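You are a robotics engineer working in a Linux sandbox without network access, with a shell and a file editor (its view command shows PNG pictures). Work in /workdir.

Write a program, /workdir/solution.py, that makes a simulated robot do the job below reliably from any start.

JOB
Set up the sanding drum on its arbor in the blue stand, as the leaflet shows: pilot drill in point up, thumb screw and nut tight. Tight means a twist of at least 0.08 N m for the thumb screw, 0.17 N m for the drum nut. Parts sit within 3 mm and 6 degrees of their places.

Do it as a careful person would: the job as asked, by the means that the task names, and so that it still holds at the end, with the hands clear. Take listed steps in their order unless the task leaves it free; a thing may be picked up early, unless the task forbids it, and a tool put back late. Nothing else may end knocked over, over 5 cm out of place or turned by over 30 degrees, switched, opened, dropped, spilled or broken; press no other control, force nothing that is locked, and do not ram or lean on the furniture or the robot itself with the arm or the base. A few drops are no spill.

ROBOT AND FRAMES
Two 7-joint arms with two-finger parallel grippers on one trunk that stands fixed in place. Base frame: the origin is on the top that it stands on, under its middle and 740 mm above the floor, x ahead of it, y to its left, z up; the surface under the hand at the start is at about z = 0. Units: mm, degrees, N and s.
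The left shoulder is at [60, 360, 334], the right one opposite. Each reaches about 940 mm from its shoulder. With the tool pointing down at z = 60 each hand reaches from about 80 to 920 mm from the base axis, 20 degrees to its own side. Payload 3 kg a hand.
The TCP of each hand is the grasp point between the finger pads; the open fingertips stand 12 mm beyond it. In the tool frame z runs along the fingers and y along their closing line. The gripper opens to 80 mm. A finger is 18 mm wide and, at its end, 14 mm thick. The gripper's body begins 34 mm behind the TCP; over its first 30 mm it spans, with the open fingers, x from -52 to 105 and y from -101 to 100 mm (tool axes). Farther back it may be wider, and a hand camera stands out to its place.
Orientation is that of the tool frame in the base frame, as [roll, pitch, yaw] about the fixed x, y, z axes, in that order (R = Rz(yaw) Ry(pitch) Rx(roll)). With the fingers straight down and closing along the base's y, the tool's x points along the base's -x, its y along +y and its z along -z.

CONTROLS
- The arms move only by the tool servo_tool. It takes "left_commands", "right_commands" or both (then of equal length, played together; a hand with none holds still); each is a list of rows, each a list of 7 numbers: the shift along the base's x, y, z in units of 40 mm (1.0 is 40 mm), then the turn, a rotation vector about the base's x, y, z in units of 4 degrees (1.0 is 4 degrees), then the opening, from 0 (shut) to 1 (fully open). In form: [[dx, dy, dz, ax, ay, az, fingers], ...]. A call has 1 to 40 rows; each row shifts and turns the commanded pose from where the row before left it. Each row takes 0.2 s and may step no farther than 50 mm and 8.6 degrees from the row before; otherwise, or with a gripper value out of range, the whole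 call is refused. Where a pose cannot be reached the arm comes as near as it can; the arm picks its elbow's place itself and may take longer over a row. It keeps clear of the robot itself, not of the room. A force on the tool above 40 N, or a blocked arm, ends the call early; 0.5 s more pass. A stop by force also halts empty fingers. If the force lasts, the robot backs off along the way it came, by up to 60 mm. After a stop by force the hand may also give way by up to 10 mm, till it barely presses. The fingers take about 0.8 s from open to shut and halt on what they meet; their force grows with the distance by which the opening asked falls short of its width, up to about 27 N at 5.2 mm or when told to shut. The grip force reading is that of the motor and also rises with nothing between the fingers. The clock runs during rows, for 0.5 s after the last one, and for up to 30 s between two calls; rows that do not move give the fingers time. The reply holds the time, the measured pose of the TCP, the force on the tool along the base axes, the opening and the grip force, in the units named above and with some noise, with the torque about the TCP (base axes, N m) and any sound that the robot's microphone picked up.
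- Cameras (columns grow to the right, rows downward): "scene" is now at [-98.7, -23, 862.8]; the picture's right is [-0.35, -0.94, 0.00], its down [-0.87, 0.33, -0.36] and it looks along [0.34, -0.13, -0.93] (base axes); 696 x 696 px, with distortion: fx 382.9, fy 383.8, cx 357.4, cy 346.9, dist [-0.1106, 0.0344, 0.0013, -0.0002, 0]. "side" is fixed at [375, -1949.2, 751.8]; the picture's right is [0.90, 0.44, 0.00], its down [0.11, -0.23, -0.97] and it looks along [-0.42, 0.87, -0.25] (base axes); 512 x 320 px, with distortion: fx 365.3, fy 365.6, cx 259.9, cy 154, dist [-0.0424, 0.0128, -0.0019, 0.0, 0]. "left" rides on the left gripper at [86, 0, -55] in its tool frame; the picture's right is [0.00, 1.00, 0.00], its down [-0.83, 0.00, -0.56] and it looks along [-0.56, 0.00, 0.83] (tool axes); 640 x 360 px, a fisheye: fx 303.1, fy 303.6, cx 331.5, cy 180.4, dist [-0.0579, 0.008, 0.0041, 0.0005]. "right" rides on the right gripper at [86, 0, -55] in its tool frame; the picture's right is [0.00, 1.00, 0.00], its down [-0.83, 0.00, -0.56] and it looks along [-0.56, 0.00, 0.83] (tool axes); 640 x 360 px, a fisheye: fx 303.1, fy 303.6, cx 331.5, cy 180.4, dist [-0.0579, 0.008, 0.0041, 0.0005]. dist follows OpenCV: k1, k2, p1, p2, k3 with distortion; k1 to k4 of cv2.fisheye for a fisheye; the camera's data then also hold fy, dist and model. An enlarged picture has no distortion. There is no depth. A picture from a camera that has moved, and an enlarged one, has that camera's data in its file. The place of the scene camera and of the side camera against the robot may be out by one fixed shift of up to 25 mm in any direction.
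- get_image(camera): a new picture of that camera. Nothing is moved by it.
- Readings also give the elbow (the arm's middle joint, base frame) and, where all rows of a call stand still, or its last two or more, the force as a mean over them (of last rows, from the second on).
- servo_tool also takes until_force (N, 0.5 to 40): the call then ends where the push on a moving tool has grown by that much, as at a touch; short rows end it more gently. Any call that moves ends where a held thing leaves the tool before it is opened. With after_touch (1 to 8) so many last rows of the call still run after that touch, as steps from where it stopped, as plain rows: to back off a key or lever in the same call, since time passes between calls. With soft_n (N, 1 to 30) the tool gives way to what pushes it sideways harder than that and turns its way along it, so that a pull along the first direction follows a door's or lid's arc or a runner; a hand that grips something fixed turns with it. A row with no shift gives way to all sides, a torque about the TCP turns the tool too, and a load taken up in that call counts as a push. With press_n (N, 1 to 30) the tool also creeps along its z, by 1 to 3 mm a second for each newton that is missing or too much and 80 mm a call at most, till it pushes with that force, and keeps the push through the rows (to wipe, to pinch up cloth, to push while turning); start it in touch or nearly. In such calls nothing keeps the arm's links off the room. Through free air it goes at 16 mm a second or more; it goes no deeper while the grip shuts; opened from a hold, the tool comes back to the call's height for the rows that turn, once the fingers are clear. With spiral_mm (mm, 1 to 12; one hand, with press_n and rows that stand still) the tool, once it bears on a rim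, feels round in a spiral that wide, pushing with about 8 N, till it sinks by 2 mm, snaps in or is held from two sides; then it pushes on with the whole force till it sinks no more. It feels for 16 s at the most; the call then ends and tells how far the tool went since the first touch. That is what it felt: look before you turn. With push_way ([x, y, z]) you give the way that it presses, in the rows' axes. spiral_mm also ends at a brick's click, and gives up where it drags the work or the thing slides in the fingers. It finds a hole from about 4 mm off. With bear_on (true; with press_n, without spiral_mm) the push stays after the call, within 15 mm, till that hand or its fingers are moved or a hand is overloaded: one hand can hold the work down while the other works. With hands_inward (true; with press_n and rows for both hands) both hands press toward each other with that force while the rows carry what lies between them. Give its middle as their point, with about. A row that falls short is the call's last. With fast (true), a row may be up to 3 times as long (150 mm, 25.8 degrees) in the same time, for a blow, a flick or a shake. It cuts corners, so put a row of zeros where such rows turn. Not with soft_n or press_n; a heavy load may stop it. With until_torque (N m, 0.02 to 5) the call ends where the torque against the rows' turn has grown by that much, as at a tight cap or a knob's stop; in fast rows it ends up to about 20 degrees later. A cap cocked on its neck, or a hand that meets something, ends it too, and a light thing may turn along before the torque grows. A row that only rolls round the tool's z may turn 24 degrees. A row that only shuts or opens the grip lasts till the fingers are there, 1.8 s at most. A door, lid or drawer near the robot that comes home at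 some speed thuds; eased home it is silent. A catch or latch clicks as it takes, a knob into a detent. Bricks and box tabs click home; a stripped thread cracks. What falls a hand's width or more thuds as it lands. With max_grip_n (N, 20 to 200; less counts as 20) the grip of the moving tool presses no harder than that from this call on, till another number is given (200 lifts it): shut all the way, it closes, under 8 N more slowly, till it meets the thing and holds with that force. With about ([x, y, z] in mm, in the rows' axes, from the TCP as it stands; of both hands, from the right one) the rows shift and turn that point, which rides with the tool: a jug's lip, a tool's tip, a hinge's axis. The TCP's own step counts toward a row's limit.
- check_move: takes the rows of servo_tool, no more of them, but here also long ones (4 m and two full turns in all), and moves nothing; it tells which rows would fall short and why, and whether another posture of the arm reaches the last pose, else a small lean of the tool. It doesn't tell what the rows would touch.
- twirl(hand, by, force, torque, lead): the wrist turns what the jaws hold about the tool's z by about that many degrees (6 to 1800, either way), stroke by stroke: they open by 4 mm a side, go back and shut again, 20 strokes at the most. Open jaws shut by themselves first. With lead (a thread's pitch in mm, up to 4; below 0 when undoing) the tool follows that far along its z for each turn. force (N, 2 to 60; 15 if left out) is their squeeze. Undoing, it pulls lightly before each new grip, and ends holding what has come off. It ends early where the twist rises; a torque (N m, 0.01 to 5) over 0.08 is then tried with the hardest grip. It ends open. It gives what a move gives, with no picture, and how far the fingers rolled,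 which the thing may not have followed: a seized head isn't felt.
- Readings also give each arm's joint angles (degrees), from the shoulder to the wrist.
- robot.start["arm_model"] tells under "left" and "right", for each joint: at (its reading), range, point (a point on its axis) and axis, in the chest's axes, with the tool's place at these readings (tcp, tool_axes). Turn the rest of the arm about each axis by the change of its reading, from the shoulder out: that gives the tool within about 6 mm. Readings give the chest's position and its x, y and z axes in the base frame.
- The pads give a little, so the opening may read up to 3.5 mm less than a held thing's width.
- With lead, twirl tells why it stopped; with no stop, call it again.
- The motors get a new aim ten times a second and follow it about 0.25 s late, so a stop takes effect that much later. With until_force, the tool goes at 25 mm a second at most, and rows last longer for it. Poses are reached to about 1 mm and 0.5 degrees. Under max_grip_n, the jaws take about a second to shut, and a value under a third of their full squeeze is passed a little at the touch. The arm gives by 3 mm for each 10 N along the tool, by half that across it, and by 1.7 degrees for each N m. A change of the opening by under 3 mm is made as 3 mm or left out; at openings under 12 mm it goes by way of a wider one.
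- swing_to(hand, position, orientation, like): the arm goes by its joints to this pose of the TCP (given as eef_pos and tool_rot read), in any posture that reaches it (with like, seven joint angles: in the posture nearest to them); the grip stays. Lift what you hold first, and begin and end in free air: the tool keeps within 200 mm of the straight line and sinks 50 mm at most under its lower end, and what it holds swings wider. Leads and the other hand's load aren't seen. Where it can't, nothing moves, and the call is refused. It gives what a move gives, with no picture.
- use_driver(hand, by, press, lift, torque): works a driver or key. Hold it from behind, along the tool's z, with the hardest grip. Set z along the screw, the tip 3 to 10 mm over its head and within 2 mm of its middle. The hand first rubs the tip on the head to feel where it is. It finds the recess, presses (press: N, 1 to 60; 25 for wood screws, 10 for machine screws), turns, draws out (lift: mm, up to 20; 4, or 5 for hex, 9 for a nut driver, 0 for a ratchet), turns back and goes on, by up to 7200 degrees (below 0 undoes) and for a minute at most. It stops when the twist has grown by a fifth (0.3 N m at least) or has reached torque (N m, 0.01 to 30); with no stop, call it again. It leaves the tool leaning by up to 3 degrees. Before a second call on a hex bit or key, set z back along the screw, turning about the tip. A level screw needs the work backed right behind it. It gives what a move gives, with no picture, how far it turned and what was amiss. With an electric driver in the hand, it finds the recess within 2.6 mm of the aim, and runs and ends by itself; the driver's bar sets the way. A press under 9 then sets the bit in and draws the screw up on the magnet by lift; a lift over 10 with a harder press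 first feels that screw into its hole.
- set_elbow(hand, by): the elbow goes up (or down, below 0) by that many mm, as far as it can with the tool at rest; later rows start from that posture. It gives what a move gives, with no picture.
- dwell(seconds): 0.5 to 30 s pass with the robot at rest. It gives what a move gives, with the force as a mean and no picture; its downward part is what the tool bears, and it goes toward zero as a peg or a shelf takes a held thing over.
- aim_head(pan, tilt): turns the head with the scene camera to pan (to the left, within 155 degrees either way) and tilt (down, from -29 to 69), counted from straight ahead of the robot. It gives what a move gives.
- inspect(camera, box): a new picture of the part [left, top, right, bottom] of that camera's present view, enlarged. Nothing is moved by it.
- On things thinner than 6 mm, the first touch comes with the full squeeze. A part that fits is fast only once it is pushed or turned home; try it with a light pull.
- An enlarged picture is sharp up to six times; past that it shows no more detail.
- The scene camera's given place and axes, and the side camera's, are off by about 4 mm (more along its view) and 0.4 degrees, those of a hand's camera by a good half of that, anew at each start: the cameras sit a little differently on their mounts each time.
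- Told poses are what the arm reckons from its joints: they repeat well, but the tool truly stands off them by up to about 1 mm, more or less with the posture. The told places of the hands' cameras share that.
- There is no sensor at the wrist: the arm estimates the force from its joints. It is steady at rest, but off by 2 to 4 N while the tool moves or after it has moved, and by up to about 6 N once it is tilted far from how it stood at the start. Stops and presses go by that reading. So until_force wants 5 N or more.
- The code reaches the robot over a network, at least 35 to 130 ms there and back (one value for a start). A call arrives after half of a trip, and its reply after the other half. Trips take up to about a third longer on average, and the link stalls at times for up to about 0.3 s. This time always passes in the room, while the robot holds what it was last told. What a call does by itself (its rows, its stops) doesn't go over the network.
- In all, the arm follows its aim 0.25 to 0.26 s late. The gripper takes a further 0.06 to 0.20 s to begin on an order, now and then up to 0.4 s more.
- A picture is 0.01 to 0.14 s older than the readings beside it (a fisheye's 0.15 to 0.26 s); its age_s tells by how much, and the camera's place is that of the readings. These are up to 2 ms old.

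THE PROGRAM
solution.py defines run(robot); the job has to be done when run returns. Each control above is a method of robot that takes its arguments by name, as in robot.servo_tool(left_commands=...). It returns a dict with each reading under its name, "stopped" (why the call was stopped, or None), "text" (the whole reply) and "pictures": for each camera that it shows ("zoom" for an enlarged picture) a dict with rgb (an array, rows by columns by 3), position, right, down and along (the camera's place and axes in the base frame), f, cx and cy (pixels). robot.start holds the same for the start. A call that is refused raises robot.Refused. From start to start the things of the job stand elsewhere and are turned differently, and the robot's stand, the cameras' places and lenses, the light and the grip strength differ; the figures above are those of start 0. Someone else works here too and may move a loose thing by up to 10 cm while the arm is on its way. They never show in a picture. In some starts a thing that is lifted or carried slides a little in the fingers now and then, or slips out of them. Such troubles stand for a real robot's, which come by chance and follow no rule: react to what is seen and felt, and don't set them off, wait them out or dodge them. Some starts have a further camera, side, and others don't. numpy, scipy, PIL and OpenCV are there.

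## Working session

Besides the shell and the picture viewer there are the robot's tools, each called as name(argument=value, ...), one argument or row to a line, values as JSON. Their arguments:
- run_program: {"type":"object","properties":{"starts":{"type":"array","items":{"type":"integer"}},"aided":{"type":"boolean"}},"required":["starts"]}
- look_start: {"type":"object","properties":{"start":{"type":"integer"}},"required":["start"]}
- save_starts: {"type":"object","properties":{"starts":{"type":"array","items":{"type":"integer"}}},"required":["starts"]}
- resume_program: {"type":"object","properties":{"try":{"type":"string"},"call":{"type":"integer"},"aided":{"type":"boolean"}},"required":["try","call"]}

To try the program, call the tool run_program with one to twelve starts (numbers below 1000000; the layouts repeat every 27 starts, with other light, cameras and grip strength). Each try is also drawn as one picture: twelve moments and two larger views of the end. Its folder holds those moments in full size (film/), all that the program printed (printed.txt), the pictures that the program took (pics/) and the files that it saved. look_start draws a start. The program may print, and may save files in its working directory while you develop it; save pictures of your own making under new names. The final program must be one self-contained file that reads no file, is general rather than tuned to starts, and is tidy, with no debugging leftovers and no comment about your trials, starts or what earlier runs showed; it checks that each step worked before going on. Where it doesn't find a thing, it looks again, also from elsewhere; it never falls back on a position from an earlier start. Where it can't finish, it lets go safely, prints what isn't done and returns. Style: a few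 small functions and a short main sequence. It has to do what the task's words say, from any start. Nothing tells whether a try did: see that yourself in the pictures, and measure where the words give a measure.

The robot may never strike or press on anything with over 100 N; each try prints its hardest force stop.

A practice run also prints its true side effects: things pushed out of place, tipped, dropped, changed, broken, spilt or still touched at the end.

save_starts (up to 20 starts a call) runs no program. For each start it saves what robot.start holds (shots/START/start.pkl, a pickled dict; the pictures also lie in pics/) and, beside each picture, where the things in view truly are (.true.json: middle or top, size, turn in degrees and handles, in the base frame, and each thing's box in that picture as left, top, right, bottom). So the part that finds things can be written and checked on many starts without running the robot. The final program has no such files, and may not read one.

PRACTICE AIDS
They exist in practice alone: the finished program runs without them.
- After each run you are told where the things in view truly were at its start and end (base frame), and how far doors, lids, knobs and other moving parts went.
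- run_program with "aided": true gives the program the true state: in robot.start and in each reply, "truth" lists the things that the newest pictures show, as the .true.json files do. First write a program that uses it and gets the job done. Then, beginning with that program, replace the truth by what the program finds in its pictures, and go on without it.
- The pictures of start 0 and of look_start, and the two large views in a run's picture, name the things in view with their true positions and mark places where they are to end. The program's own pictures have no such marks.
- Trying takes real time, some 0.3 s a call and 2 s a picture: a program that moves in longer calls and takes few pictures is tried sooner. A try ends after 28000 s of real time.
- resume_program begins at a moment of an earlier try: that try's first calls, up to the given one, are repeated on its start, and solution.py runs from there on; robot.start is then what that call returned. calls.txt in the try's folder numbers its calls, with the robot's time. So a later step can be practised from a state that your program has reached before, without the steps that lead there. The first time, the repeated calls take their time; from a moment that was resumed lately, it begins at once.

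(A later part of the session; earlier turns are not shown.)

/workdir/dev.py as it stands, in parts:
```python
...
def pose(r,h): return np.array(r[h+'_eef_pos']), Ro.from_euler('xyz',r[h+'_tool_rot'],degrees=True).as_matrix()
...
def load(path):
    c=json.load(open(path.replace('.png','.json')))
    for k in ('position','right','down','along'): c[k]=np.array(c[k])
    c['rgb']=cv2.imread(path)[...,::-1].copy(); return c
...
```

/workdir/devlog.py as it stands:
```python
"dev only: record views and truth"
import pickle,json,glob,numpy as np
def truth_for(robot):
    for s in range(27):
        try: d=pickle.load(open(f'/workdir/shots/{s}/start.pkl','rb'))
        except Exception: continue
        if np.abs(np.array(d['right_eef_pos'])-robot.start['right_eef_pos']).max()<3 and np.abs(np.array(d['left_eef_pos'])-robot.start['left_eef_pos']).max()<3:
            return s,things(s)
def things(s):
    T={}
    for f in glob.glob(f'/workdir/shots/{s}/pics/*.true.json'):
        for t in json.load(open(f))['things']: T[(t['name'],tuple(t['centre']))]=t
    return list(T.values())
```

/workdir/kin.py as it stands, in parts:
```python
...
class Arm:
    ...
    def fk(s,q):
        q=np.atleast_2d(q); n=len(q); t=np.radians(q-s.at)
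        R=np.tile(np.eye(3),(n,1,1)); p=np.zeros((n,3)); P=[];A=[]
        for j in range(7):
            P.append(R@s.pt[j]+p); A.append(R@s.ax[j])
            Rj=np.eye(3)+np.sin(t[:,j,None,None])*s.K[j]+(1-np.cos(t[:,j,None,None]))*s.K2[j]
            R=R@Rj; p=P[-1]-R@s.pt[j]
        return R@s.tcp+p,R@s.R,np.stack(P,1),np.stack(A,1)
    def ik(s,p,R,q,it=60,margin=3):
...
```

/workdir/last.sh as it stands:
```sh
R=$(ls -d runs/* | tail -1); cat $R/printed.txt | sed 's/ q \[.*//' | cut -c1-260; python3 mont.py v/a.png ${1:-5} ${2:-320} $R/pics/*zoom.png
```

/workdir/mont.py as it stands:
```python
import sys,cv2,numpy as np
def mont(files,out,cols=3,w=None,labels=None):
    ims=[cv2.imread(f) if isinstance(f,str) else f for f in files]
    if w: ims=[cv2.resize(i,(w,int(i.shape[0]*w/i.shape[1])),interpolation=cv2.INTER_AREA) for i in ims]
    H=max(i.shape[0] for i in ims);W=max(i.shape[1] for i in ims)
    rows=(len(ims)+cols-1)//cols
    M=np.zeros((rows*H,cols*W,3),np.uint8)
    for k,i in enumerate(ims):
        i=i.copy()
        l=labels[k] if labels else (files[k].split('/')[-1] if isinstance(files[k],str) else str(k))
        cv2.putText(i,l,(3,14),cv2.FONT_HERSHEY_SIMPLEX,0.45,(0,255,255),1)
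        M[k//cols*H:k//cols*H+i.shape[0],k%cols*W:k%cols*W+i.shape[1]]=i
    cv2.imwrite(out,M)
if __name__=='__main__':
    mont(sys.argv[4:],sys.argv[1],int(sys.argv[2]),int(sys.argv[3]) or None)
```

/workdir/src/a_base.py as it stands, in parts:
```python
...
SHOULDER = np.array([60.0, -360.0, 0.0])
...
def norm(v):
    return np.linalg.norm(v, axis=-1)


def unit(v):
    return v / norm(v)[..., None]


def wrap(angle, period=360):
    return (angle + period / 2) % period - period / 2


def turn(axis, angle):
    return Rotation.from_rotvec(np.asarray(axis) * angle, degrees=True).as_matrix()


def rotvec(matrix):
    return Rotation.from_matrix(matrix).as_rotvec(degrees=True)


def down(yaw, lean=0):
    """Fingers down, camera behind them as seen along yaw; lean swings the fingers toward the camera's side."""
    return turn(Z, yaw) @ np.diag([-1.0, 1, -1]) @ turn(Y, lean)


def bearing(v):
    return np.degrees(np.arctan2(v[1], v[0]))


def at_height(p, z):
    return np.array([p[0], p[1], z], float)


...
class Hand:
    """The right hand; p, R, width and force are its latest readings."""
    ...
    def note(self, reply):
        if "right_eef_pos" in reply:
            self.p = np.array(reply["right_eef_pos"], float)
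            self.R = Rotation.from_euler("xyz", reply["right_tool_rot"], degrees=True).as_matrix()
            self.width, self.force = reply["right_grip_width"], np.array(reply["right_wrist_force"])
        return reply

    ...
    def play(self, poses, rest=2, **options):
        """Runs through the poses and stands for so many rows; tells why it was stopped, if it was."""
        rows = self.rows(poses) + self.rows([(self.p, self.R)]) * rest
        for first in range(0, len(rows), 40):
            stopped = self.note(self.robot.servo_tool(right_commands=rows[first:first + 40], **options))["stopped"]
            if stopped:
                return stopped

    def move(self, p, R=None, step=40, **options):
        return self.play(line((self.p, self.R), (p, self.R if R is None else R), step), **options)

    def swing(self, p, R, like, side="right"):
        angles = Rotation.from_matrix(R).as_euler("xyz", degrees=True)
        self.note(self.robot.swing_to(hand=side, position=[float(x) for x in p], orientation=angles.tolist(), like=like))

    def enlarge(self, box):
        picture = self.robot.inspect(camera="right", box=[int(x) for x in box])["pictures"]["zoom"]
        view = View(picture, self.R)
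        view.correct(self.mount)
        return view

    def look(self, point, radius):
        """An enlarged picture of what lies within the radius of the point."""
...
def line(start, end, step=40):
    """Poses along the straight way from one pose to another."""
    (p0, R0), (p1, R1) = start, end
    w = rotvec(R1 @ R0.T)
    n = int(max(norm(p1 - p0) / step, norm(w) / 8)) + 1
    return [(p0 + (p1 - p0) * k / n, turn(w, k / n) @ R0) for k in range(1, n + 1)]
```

View /workdir/v/a.png

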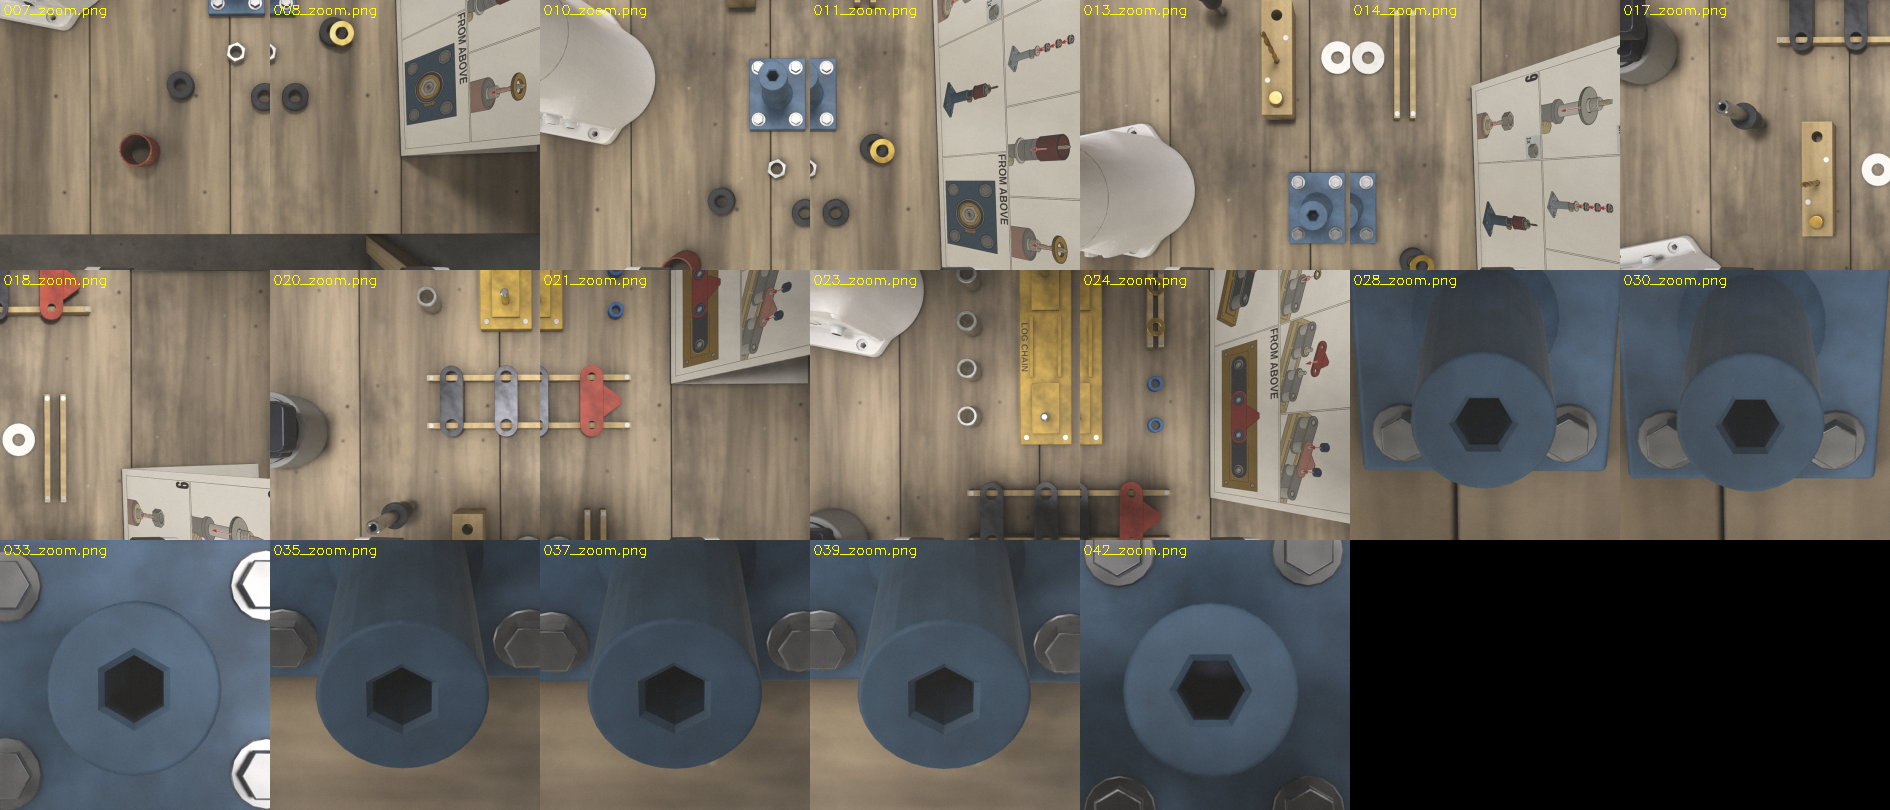

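```bash
cd /workdir && cat > /tmp/k1.py <<'EOF'
import sys; sys.path.insert(0,'/workdir')
import pickle,numpy as np
from kin import *; from dev import down
np.set_printoptions(precision=0,suppress=True,linewidth=200)
d=pickle.load(open('/workdir/shots/11/start.pkl','rb'))
a=Arm(d,'right'); l=Arm(d,'left'); print(a.lim.T)
p,R,P,A=a.fk([0,0,0,90,0,90,0]); print(p,P[0])
rng=np.random.default_rng(0)
def sols(arm,p,R,n=300):
    q=rng.uniform(arm.lim[:,0],arm.lim[:,1],(n,7)); q,ok=arm.ik(np.array(p,float),R,q,80,2)
    return q[ok]
for z in (157,170,200,240):
    q=sols(a,[305,-385,z],down(0)); m=np.minimum(q-a.lim[:,0],a.lim[:,1]-q).min(1) if len(q) else []
    print(z,len(q))
    if len(q):
        _,_,P,_=a.fk(q)
        for i in np.argsort(-m)[:6]: print('  ',q[i],m[i].round(),P[i,3],P[i,5])
    q=sols(l,[305,-385,z],down(-70)); print(' left',len(q), np.minimum(q-l.lim[:,0],l.lim[:,1]-q).min(1).max() if len(q) else '')
EOF
python3 /tmp/k1.py; cat runs/015_start11/calls.txt | tail -16
```

```text
[[-164.  -99. -164.    6. -164.  -33. -209.]
 [ 164.   99.  164.  174.  164.  179.  119.]]
[[ 614. -360.  526.]] [[  60. -360.  334.]
 [  60. -360.  334.]
 [  60. -360.  650.]
 [ 142. -360.  650.]
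 [ 526. -360.  733.]
 [ 526. -360.  733.]
 [ 614. -360.  626.]]
157 0
 left 134 41.89994729577895
170 0
 left 141 42.70482517610046
200 0
 left 142 44.261632611906926
240 140
   [-65. -95.  61. 171.  62. 100. -57.] 3.0 [ -8. -41. 343.] [ 257. -311.  447.]
   [ 115.   95. -119.  171.   62.  100.  -57.] 3.0 [ -8. -41. 343.] [ 257. -311.  447.]
   [-65. -95.  61. 171.  62. 100. -57.] 3.0 [ -8. -41. 343.] [ 257. -311.  447.]
   [ 115.   95. -119.  171.   62.  100.  -57.] 3.0 [ -8. -41. 344.] [ 257. -311.  447.]
   [-65. -95.  61. 171.  62. 100. -57.] 3.0 [ -9. -41. 345.] [ 257. -311.  447.]
   [ 115.   95. -119.  171.   62.  100.  -57.] 3.0 [ -9. -41. 344.] [ 257. -311.  447.]
 left 145 43.59092758796692
22 17.1 s inspect
23 20.7 s servo_tool
24 21.6 s servo_tool
25 21.7 s inspect
26 22.4 s servo_tool
27 22.5 s inspect
28 25.9 s servo_tool
29 25.9 s inspect
30 27.7 s servo_tool
31 27.7 s inspect
32 28.5 s servo_tool
33 28.5 s inspect
34 29.3 s servo_tool
35 29.4 s inspect
36 32.8 s servo_tool
37 32.8 s inspect
```

```bash
cd /workdir
cat >> src/a_base.py <<'EOF'


def stretch(p, R):
    """How far the wrist's middle is from the shoulder when the tool has this pose."""
    flange = p - 207 * R[:, 2]
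    back = at_height(SHOULDER, 700) - flange
    return norm(flange + 88 * unit(back - (back @ R[:, 2]) * R[:, 2]) - at_height(SHOULDER, 334))


def arc(start, end):
    """Poses along a way that curves round the shoulder and turns the wrist within its range."""
    def polar(p, R):
        azimuth = bearing(p - SHOULDER)
        local = turn(Z, -azimuth) @ R
        tilt = np.cross(-Z, local[:, 2])
        tilt = tilt * np.degrees(np.arccos(np.clip(-local[2, 2], -1, 1))) / max(norm(tilt), 1e-9)
        yaw = wrap(bearing((turn(tilt, -1) @ local)[:, 1]) - 90 - 45) + 45
        return np.array([azimuth, norm((p - SHOULDER)[:2]), p[2], yaw, *tilt])

    a, b = polar(*start), polar(*end)
    d = b - a
    way = norm(np.array([np.radians(d[0]) * max(a[1], b[1]), d[1], d[2]]))
    n = int(max(way / 45, (abs(d[0] + d[3]) + norm(d[4:]) + abs(d[0]) * 0.6) / 8)) + 1
    poses = []
    for azimuth, reach, z, yaw, *tilt in a + d * np.arange(1, n + 1)[:, None] / n:
        spin = turn(Z, azimuth)
        poses.append((SHOULDER + spin @ [reach, 0, z], spin @ turn(tilt, 1) @ down(yaw)))
    return poses
EOF
cat > solution.py <<'EOF'
import sys,time; sys.path.insert(0,'/workdir'); sys.path.insert(0,'/workdir/src')
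from a_base import *
import devlog,pickle
def run(robot):
    t0=time.time()
    s,T=devlog.truth_for(robot)
    h=Hand(robot); D={'s':s,'survey':[],'cal':[],'close':[]}; log=[]
    def keep(k,v,**kw): D[k].append(dict(v.__dict__,rgb=cv2.imencode('.png',v.rgb)[1],p=h.p,**kw))
    def goto(p,R,tag,direct=False):
        cur=(h.p,h.R); poses=[]
        def up(p):
            d=(p-SHOULDER)*[1,1,0]; return at_height(SHOULDER+unit(d)*np.clip(norm(d),320,700),270)
        if direct: poses=arc(cur,(p,R))
        else:
            a=(up(h.p),h.R); b=(up(p),R); poses=line(cur,a)+arc(a,b)+line(b,(p,R))
        st=h.play(poses)
        if st or norm(h.p-p)>2.5 or norm(rotvec(R@h.R.T))>2: log.append(f'{tag} {st} {(h.p-p).round()}')
    h.swing([130,800,400],down(80),[-80,-10,0,125,0,65,0],'left')
    for y in (-660,-500,-340,-180,-20,140):
        if y==-660: h.move(at_height(h.p,max(h.p[2],350)),rest=0)
        st=h.move(np.array([330,y-41,330.]),down(-90,34))
        for box in ([137,48,346,257],[317,48,526,257]): keep('survey',h.enlarge(box))
    d=[t for t in T if t['name']=='pilot drill'][0]['centre']
    S=np.array([d[0]+50,d[1]-195,82.]); az=bearing(S-SHOULDER)
    for i,(roll,dist) in enumerate(((-100,70),(-100,150),(0,150),(0,70),(100,70),(100,150))):
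        R=down(az,20)@turn(Z,roll); goto(S-dist*R[:,2],R,'cal',i>0); keep('cal',h.look(S,26))
    T=[t for t in T if t['name'] in ('sanding arbor','pilot drill','wide washer','rubber ring','sanding sleeve','brass washer','thumb screw','drum nut')]
    for t in sorted(T,key=lambda t:bearing(np.array(t['centre'])-SHOULDER)):
        P=np.array(t['centre'],float); az=bearing(P-SHOULDER); tall=t['size'][2]>100
        A=P+[0,0,20*tall]
        for lean in range(0,70,10):
            if stretch(A-135*down(az,lean)[:,2],down(az,lean))>245: break
        if norm(P[:2])<140: az-=25
        for i,roll in enumerate((-35,35)):
            R=down(az,lean)@turn(Z,roll); p=A-135*R[:,2]; p[2]=max(p[2],135)
            goto(p,R,t['name']+str(lean),i>0); keep('close',h.look(P,60 if tall else 40),name=t['name'],P=P)
    pickle.dump(D,open(f'/workdir/data/d1_{s}.pkl','wb'))
    print(log,'real',round(t0%10000),round(time.time()-t0))
EOF
python3 - <<'EOF'
import sys; sys.path.insert(0,'/workdir/src')
from a_base import *
rng=np.random.default_rng(0); m=[0,0]
for i in range(300):
    f=lambda:(np.array([rng.uniform(60,600),rng.uniform(-650,200),rng.uniform(100,300)]),down(rng.uniform(-180,180),rng.uniform(-20,60))@turn(Z,rng.uniform(-90,90)))
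    a,b=f(),f(); P=[a]+arc(a,b)
    assert norm(P[-1][0]-b[0])<1e-6 and norm(rotvec(P[-1][1]@b[1].T))<1e-4
    for (p,R),(q,S) in zip(P,P[1:]): m=[max(m[0],norm(p-q)),max(m[1],norm(rotvec(R@S.T)))]
print(m)
EOF
```

```text
[np.float64(44.77650684400145), np.float64(7.515110769410533)]
```

run_program(
  starts=[10],
)

```text
start 10: the program ran to its end; ended at 52 s after 76 calls; force stops 0; side effects: none; picture: runs/016_start10/film.png
truly, at the start (base frame, mm): sanding arbor middle [118.0, 80.0, 55.0], turned -55.0 degrees; pilot drill middle [205.0, 110.0, 59.0], turned 90.0 degrees; wide washer middle [354.0, 131.0, 12.0], turned 94.0 degrees; rubber ring middle [348.0, -206.0, 6.0], turned -48.0 degrees; rubber ring middle [347.0, -88.0, 6.0], turned -13.0 degrees; rubber ring middle [67.0, -89.0, 6.0], turned 33.0 degrees; sanding sleeve middle [63.0, -178.0, 18.0], turned -176.0 degrees; brass washer middle [329.0, 0.0, 2.0], turned 115.0 degrees; thumb screw middle [205.0, 60.0, 34.0], turned 90.0 degrees; drum nut middle [157.0, -90.0, 6.0], turned 21.0 degrees; leaflet middle [542.0, -16.0, 133.0], turned -91.0 degrees; spur plate middle [342.0, 340.0, 14.0], turned -90.0 degrees; leaflet middle [539.0, 575.0, 133.0], turned -90.0 degrees
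truly, at the end (base frame, mm): sanding arbor middle [118.0, 80.0, 55.0], turned -55.0 degrees; pilot drill middle [205.0, 110.0, 59.0], turned 90.0 degrees; wide washer middle [354.0, 131.0, 12.0], turned 94.0 degrees; rubber ring middle [348.0, -206.0, 6.0], turned -48.0 degrees; rubber ring middle [347.0, -88.0, 6.0], turned -13.0 degrees; rubber ring middle [67.0, -89.0, 6.0], turned 33.0 degrees; sanding sleeve middle [63.0, -178.0, 18.0], turned -176.0 degrees; brass washer middle [329.0, 0.0, 2.0], turned 115.0 degrees; thumb screw middle [205.0, 60.0, 34.0], turned 90.0 degrees; drum nut middle [157.0, -90.0, 6.0], turned 21.0 degrees; leaflet middle [542.0, -16.0, 133.0], turned -91.0 degrees; spur plate middle [342.0, 340.0, 14.0], turned -90.0 degrees; inner plate middle [255.0, 340.0, 14.0], turned -90.0 degrees; inner plate middle [180.0, 340.0, 14.0], turned -90.0 degrees; chain roller middle [150.0, 671.0, 13.0], turned 90.0 degrees; chain roller middle [150.0, 607.0, 13.0], turned 90.0 degrees
['cal None [ 50. 127. 122.]', 'cal None [ 35. 105.  47.]', 'cal None [ 35. 105.  47.]', 'cal None [ 50. 127. 122.]', 'cal None [ 50. 127. 122.]', 'cal None [ 35. 105.  47.]', 'rubber ring10 None [-49. 257. 131.]', 'rubber ring10 None [-49. 257. 131.]', 'rubber ring0 None [-28. 150. 129.]', 'rubber ring0 None [-28. 150. 129.]', 'brass washer0 None [-10.  62. 133.]', 'brass washer0 None [-10.  62. 133.]', 'wide washer0 None [-35. -69. 124.]', 'wide washer0 None [-35. -69. 124.]', 'drum nut10 None [154. 129. 131.]', 'drum nut10 None [154. 129. 131.]', 'thumb screw0 None [114.   2. 100.]', 'thumb screw0 None [114.   2. 100.]', 'pilot drill0 None [114. -48.  57.]', 'pilot drill0 None [114. -48.  57.]', 'sanding arbor0 None [201. -18.  61.]', 'sanding arbor0 None [201.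 -18.  61.]', 'rubber ring10 None [242. 130. 130.]', 'rubber ring10 None [242. 130. 130.]', 'sanding sleeve30 None [255. 172. 134.]', 'sanding sleeve30 None [255. 172. 134.]'] real 1618 123
```

```bash
cd /workdir; sh last.sh 10 190 >/dev/null
```

```text
(no output)
```

View /workdir/v/a.png

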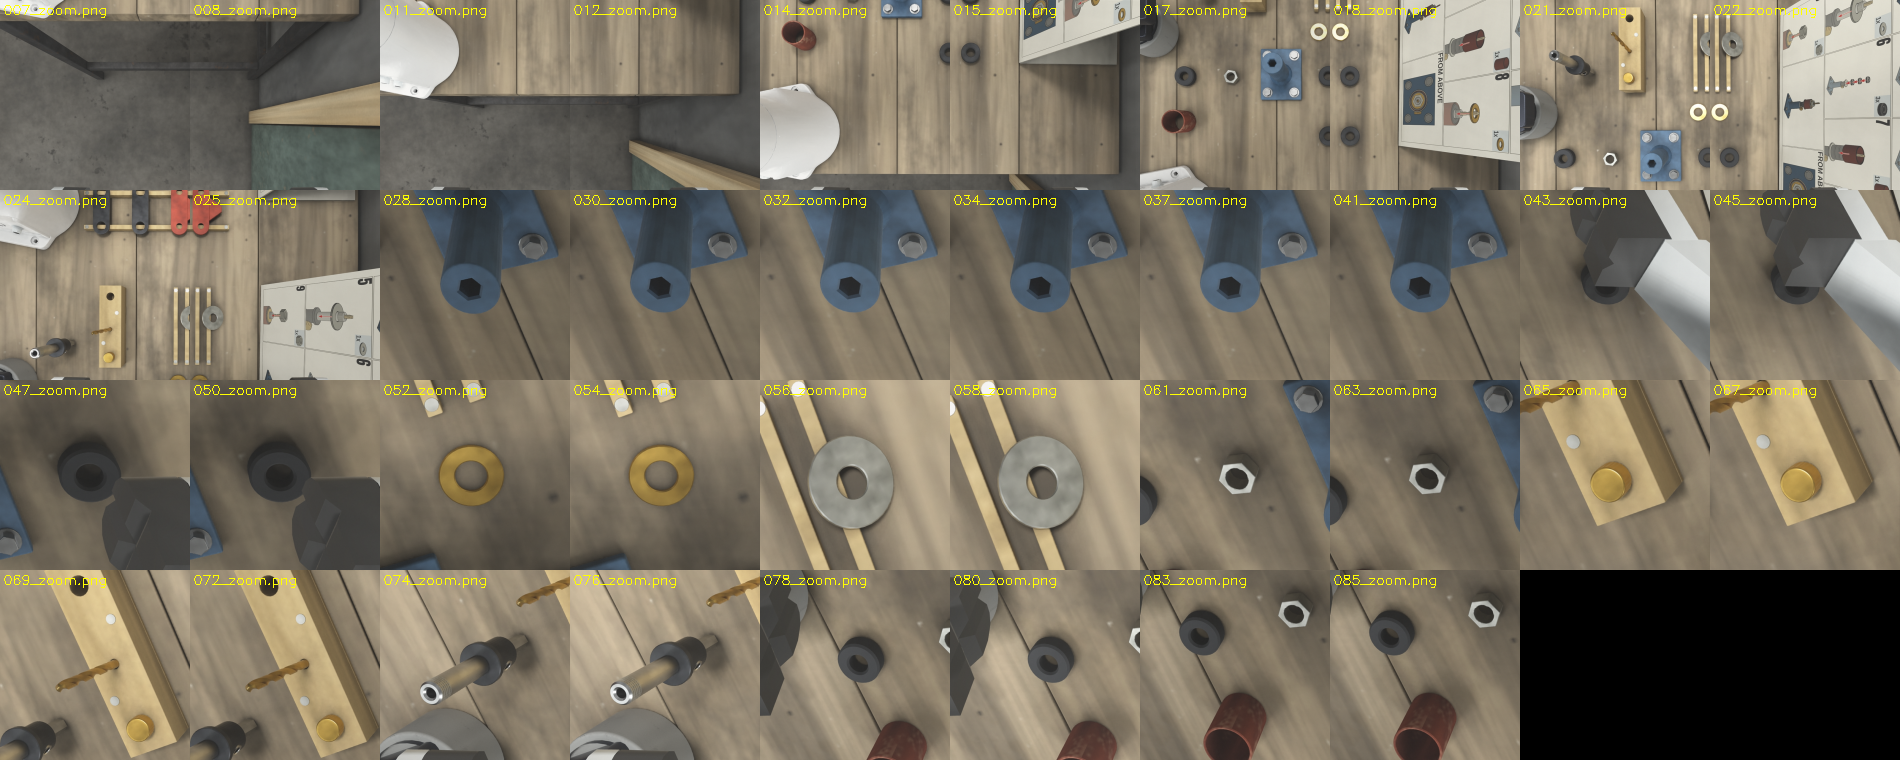

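```bash
cd /workdir; grep "^go \[ *330" runs/013_start7/printed.txt | sed 's/ F .* q / q /' | cut -c1-200; grep -o '"stopped[^,]*' -r runs/016_start10/pics | head -2; sed -n 20,30p runs/016_start10/calls.txt
```

```text
go [ 330. -661.  330.]  r 26.7 [329.9, -661.3, 330.1] [179.9, -34.2, 90.1] q [-33.1, -7.5, -23.3, 125.8, 15.7, 90.0, 30.5]
go [ 330. -486.  330.]  r 28.9 [329.8, -486.3, 329.6] [179.9, -34.1, 90.1] q [-28.4, -32.3, -11.9, 150.2, 20.4, 83.9, 46.4]
go [ 330. -311.  330.]  r 31.1 [329.5, -311.7, 330.1] [179.9, -34.1, 90.1] q [-17.4, -50.8, 4.8, 163.8, 37.4, 79.5, 64.1]
go [ 330. -136.  330.]  r 33.2 [329.9, -135.5, 330.3] [179.9, -34.2, 90.1] q [-3.0, -50.4, 27.5, 162.1, 60.0, 67.6, 80.9]
go [330.  39. 330.]  r 35.4 [329.4, 38.6, 330.2] [179.9, -34.1, 90.1] q [-3.1, -33.4, 51.4, 145.7, 69.8, 50.6, 93.8]
20 20.7 s servo_tool
21 20.8 s inspect
22 21.0 s inspect
23 23.4 s servo_tool
24 23.5 s inspect
25 24.4 s servo_tool
26 24.5 s inspect
27 25.4 s servo_tool
28 25.5 s inspect
29 26.4 s servo_tool
30 26.5 s inspect
```

```bash
cd /workdir && python3 - <<'EOF'
s=open('src/a_base.py').read()
s=s[:s.index('def stretch')]
s+='''def posture(p, R):
    """For a pose of the tool: roughly how far the wrist is from the shoulder, and the angles of the first and last joint."""
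    flange = p - 207 * R[:, 2]
    back = unit((at_height(SHOULDER, 600) - flange) @ R * [1, 1, 0])
    wrist = flange + 88 * R @ back - at_height(SHOULDER, 334)
    return norm(wrist), bearing(wrist), wrap(45 - bearing(back)) - 45


def in_reach(p, R):
    stretch, _, roll = posture(p, R)
    return 235 < stretch < 700 and -190 < roll < 100
'''
s=s.replace('''    def swing(self, p, R, like, side="right"):
        angles''','''    def swing(self, p, R, side="right", like=None):
        _, azimuth, roll = posture(p, R)
        like = like or [float(azimuth), -20, 0, 140, 0, 70, float(roll)]
        angles''')
s=s.replace("self.width, self.force =","self.q = reply['right_joint angles']\n            self.width, self.force =")
open('src/a_base.py','w').write(s)
s=open('solution.py').read()
a=s.index('    def goto'); b=s.index("    for y in (-660")
s=s[:a]+'''    def goto(p,R,tag,direct=False):
        def up(p):
            d=(p-SHOULDER)*[1,1,0]; return at_height(SHOULDER+unit(d)*np.clip(norm(d),300,680),270)
        if not direct:
            if h.p[2]<260: h.move(up(h.p),rest=0)
            try: h.swing(up(p),R)
            except robot.Refused as e: log.append(f'{tag} refused {e}'[:90]); return
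        st=h.move(p,R)
        if st or norm(h.p-p)>2.5 or norm(rotvec(R@h.R.T))>2: log.append(f'{tag} {st} {(h.p-p).round()} {h.q} {np.round(posture(p,R))}')
        D.setdefault('q',[]).append((p,R,h.q))
    h.swing(np.array([130,800,400.]),down(80),'left',[-80,-10,0,125,0,65,0])
'''+s[b:]
s=s.replace("stretch(A-135*down(az,lean)[:,2],down(az,lean))>245","posture(A-135*down(az,lean)[:,2],down(az,lean))[0]>245")
open('solution.py','w').write(s)
import sys; sys.path.insert(0,'src')
from a_base import *
for y in (-661,-486,-311,-136,39): print(np.round(posture(np.array([330,y,330.]),down(-90,34))))
print(np.round(posture(np.array([489.7,-484.8,363.4]),down(0))))
EOF
```

```text
[468. -58.  34.]
[346. -43.  47.]
[268. -12.  68.]
[263.  28.  97.]
[343.  51. 124.]
[430. -16. -16.]
```

run_program(
  starts=[10],
)

```text
start 10: the program ran to its end; ended at 125 s after 95 calls; force stops 0; side effects: none; picture: runs/017_start10/film.png
truly, at the start (base frame, mm): sanding arbor middle [118.0, 80.0, 55.0], turned -55.0 degrees; pilot drill middle [205.0, 110.0, 59.0], turned 90.0 degrees; wide washer middle [354.0, 131.0, 12.0], turned 94.0 degrees; rubber ring middle [348.0, -206.0, 6.0], turned -48.0 degrees; rubber ring middle [347.0, -88.0, 6.0], turned -13.0 degrees; rubber ring middle [67.0, -89.0, 6.0], turned 33.0 degrees; sanding sleeve middle [63.0, -178.0, 18.0], turned -176.0 degrees; brass washer middle [329.0, 0.0, 2.0], turned 115.0 degrees; thumb screw middle [205.0, 60.0, 34.0], turned 90.0 degrees; drum nut middle [157.0, -90.0, 6.0], turned 21.0 degrees; leaflet middle [542.0, -16.0, 133.0], turned -91.0 degrees; spur plate middle [342.0, 340.0, 14.0], turned -90.0 degrees; leaflet middle [539.0, 575.0, 133.0], turned -90.0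 degrees
truly, at the end (base frame, mm): sanding arbor middle [118.0, 80.0, 55.0], turned -55.0 degrees; pilot drill middle [205.0, 110.0, 59.0], turned 90.0 degrees; wide washer middle [354.0, 131.0, 12.0], turned 94.0 degrees; rubber ring middle [348.0, -206.0, 6.0], turned -48.0 degrees; rubber ring middle [347.0, -88.0, 6.0], turned -13.0 degrees; rubber ring middle [67.0, -89.0, 6.0], turned 33.0 degrees; sanding sleeve middle [63.0, -178.0, 18.0], turned -176.0 degrees; brass washer middle [329.0, 0.0, 2.0], turned 115.0 degrees; drum nut middle [157.0, -90.0, 6.0], turned 21.0 degrees; chain roller middle [150.0, 671.0, 13.0], turned 90.0 degrees; chain roller middle [150.0, 607.0, 13.0], turned 90.0 degrees
['rubber ring10 None [ 0. -0.  0.] [60.7, -18.2, 28.5, 168.5, 20.4, 38.8, -2.8] [240.  85.  53.]', 'sanding sleeve30 None [ 0. -0. -0.] [79.8, -10.2, 9.7, 162.4, 1.9, 57.9, 17.5] [278.  89.  35.]'] real 1833 178
```

```bash
cd /workdir; python3 mont.py v/a.png 9 210 $(ls runs/017_start10/pics/*zoom.png | tail -26)
```

```text
(no output)
```

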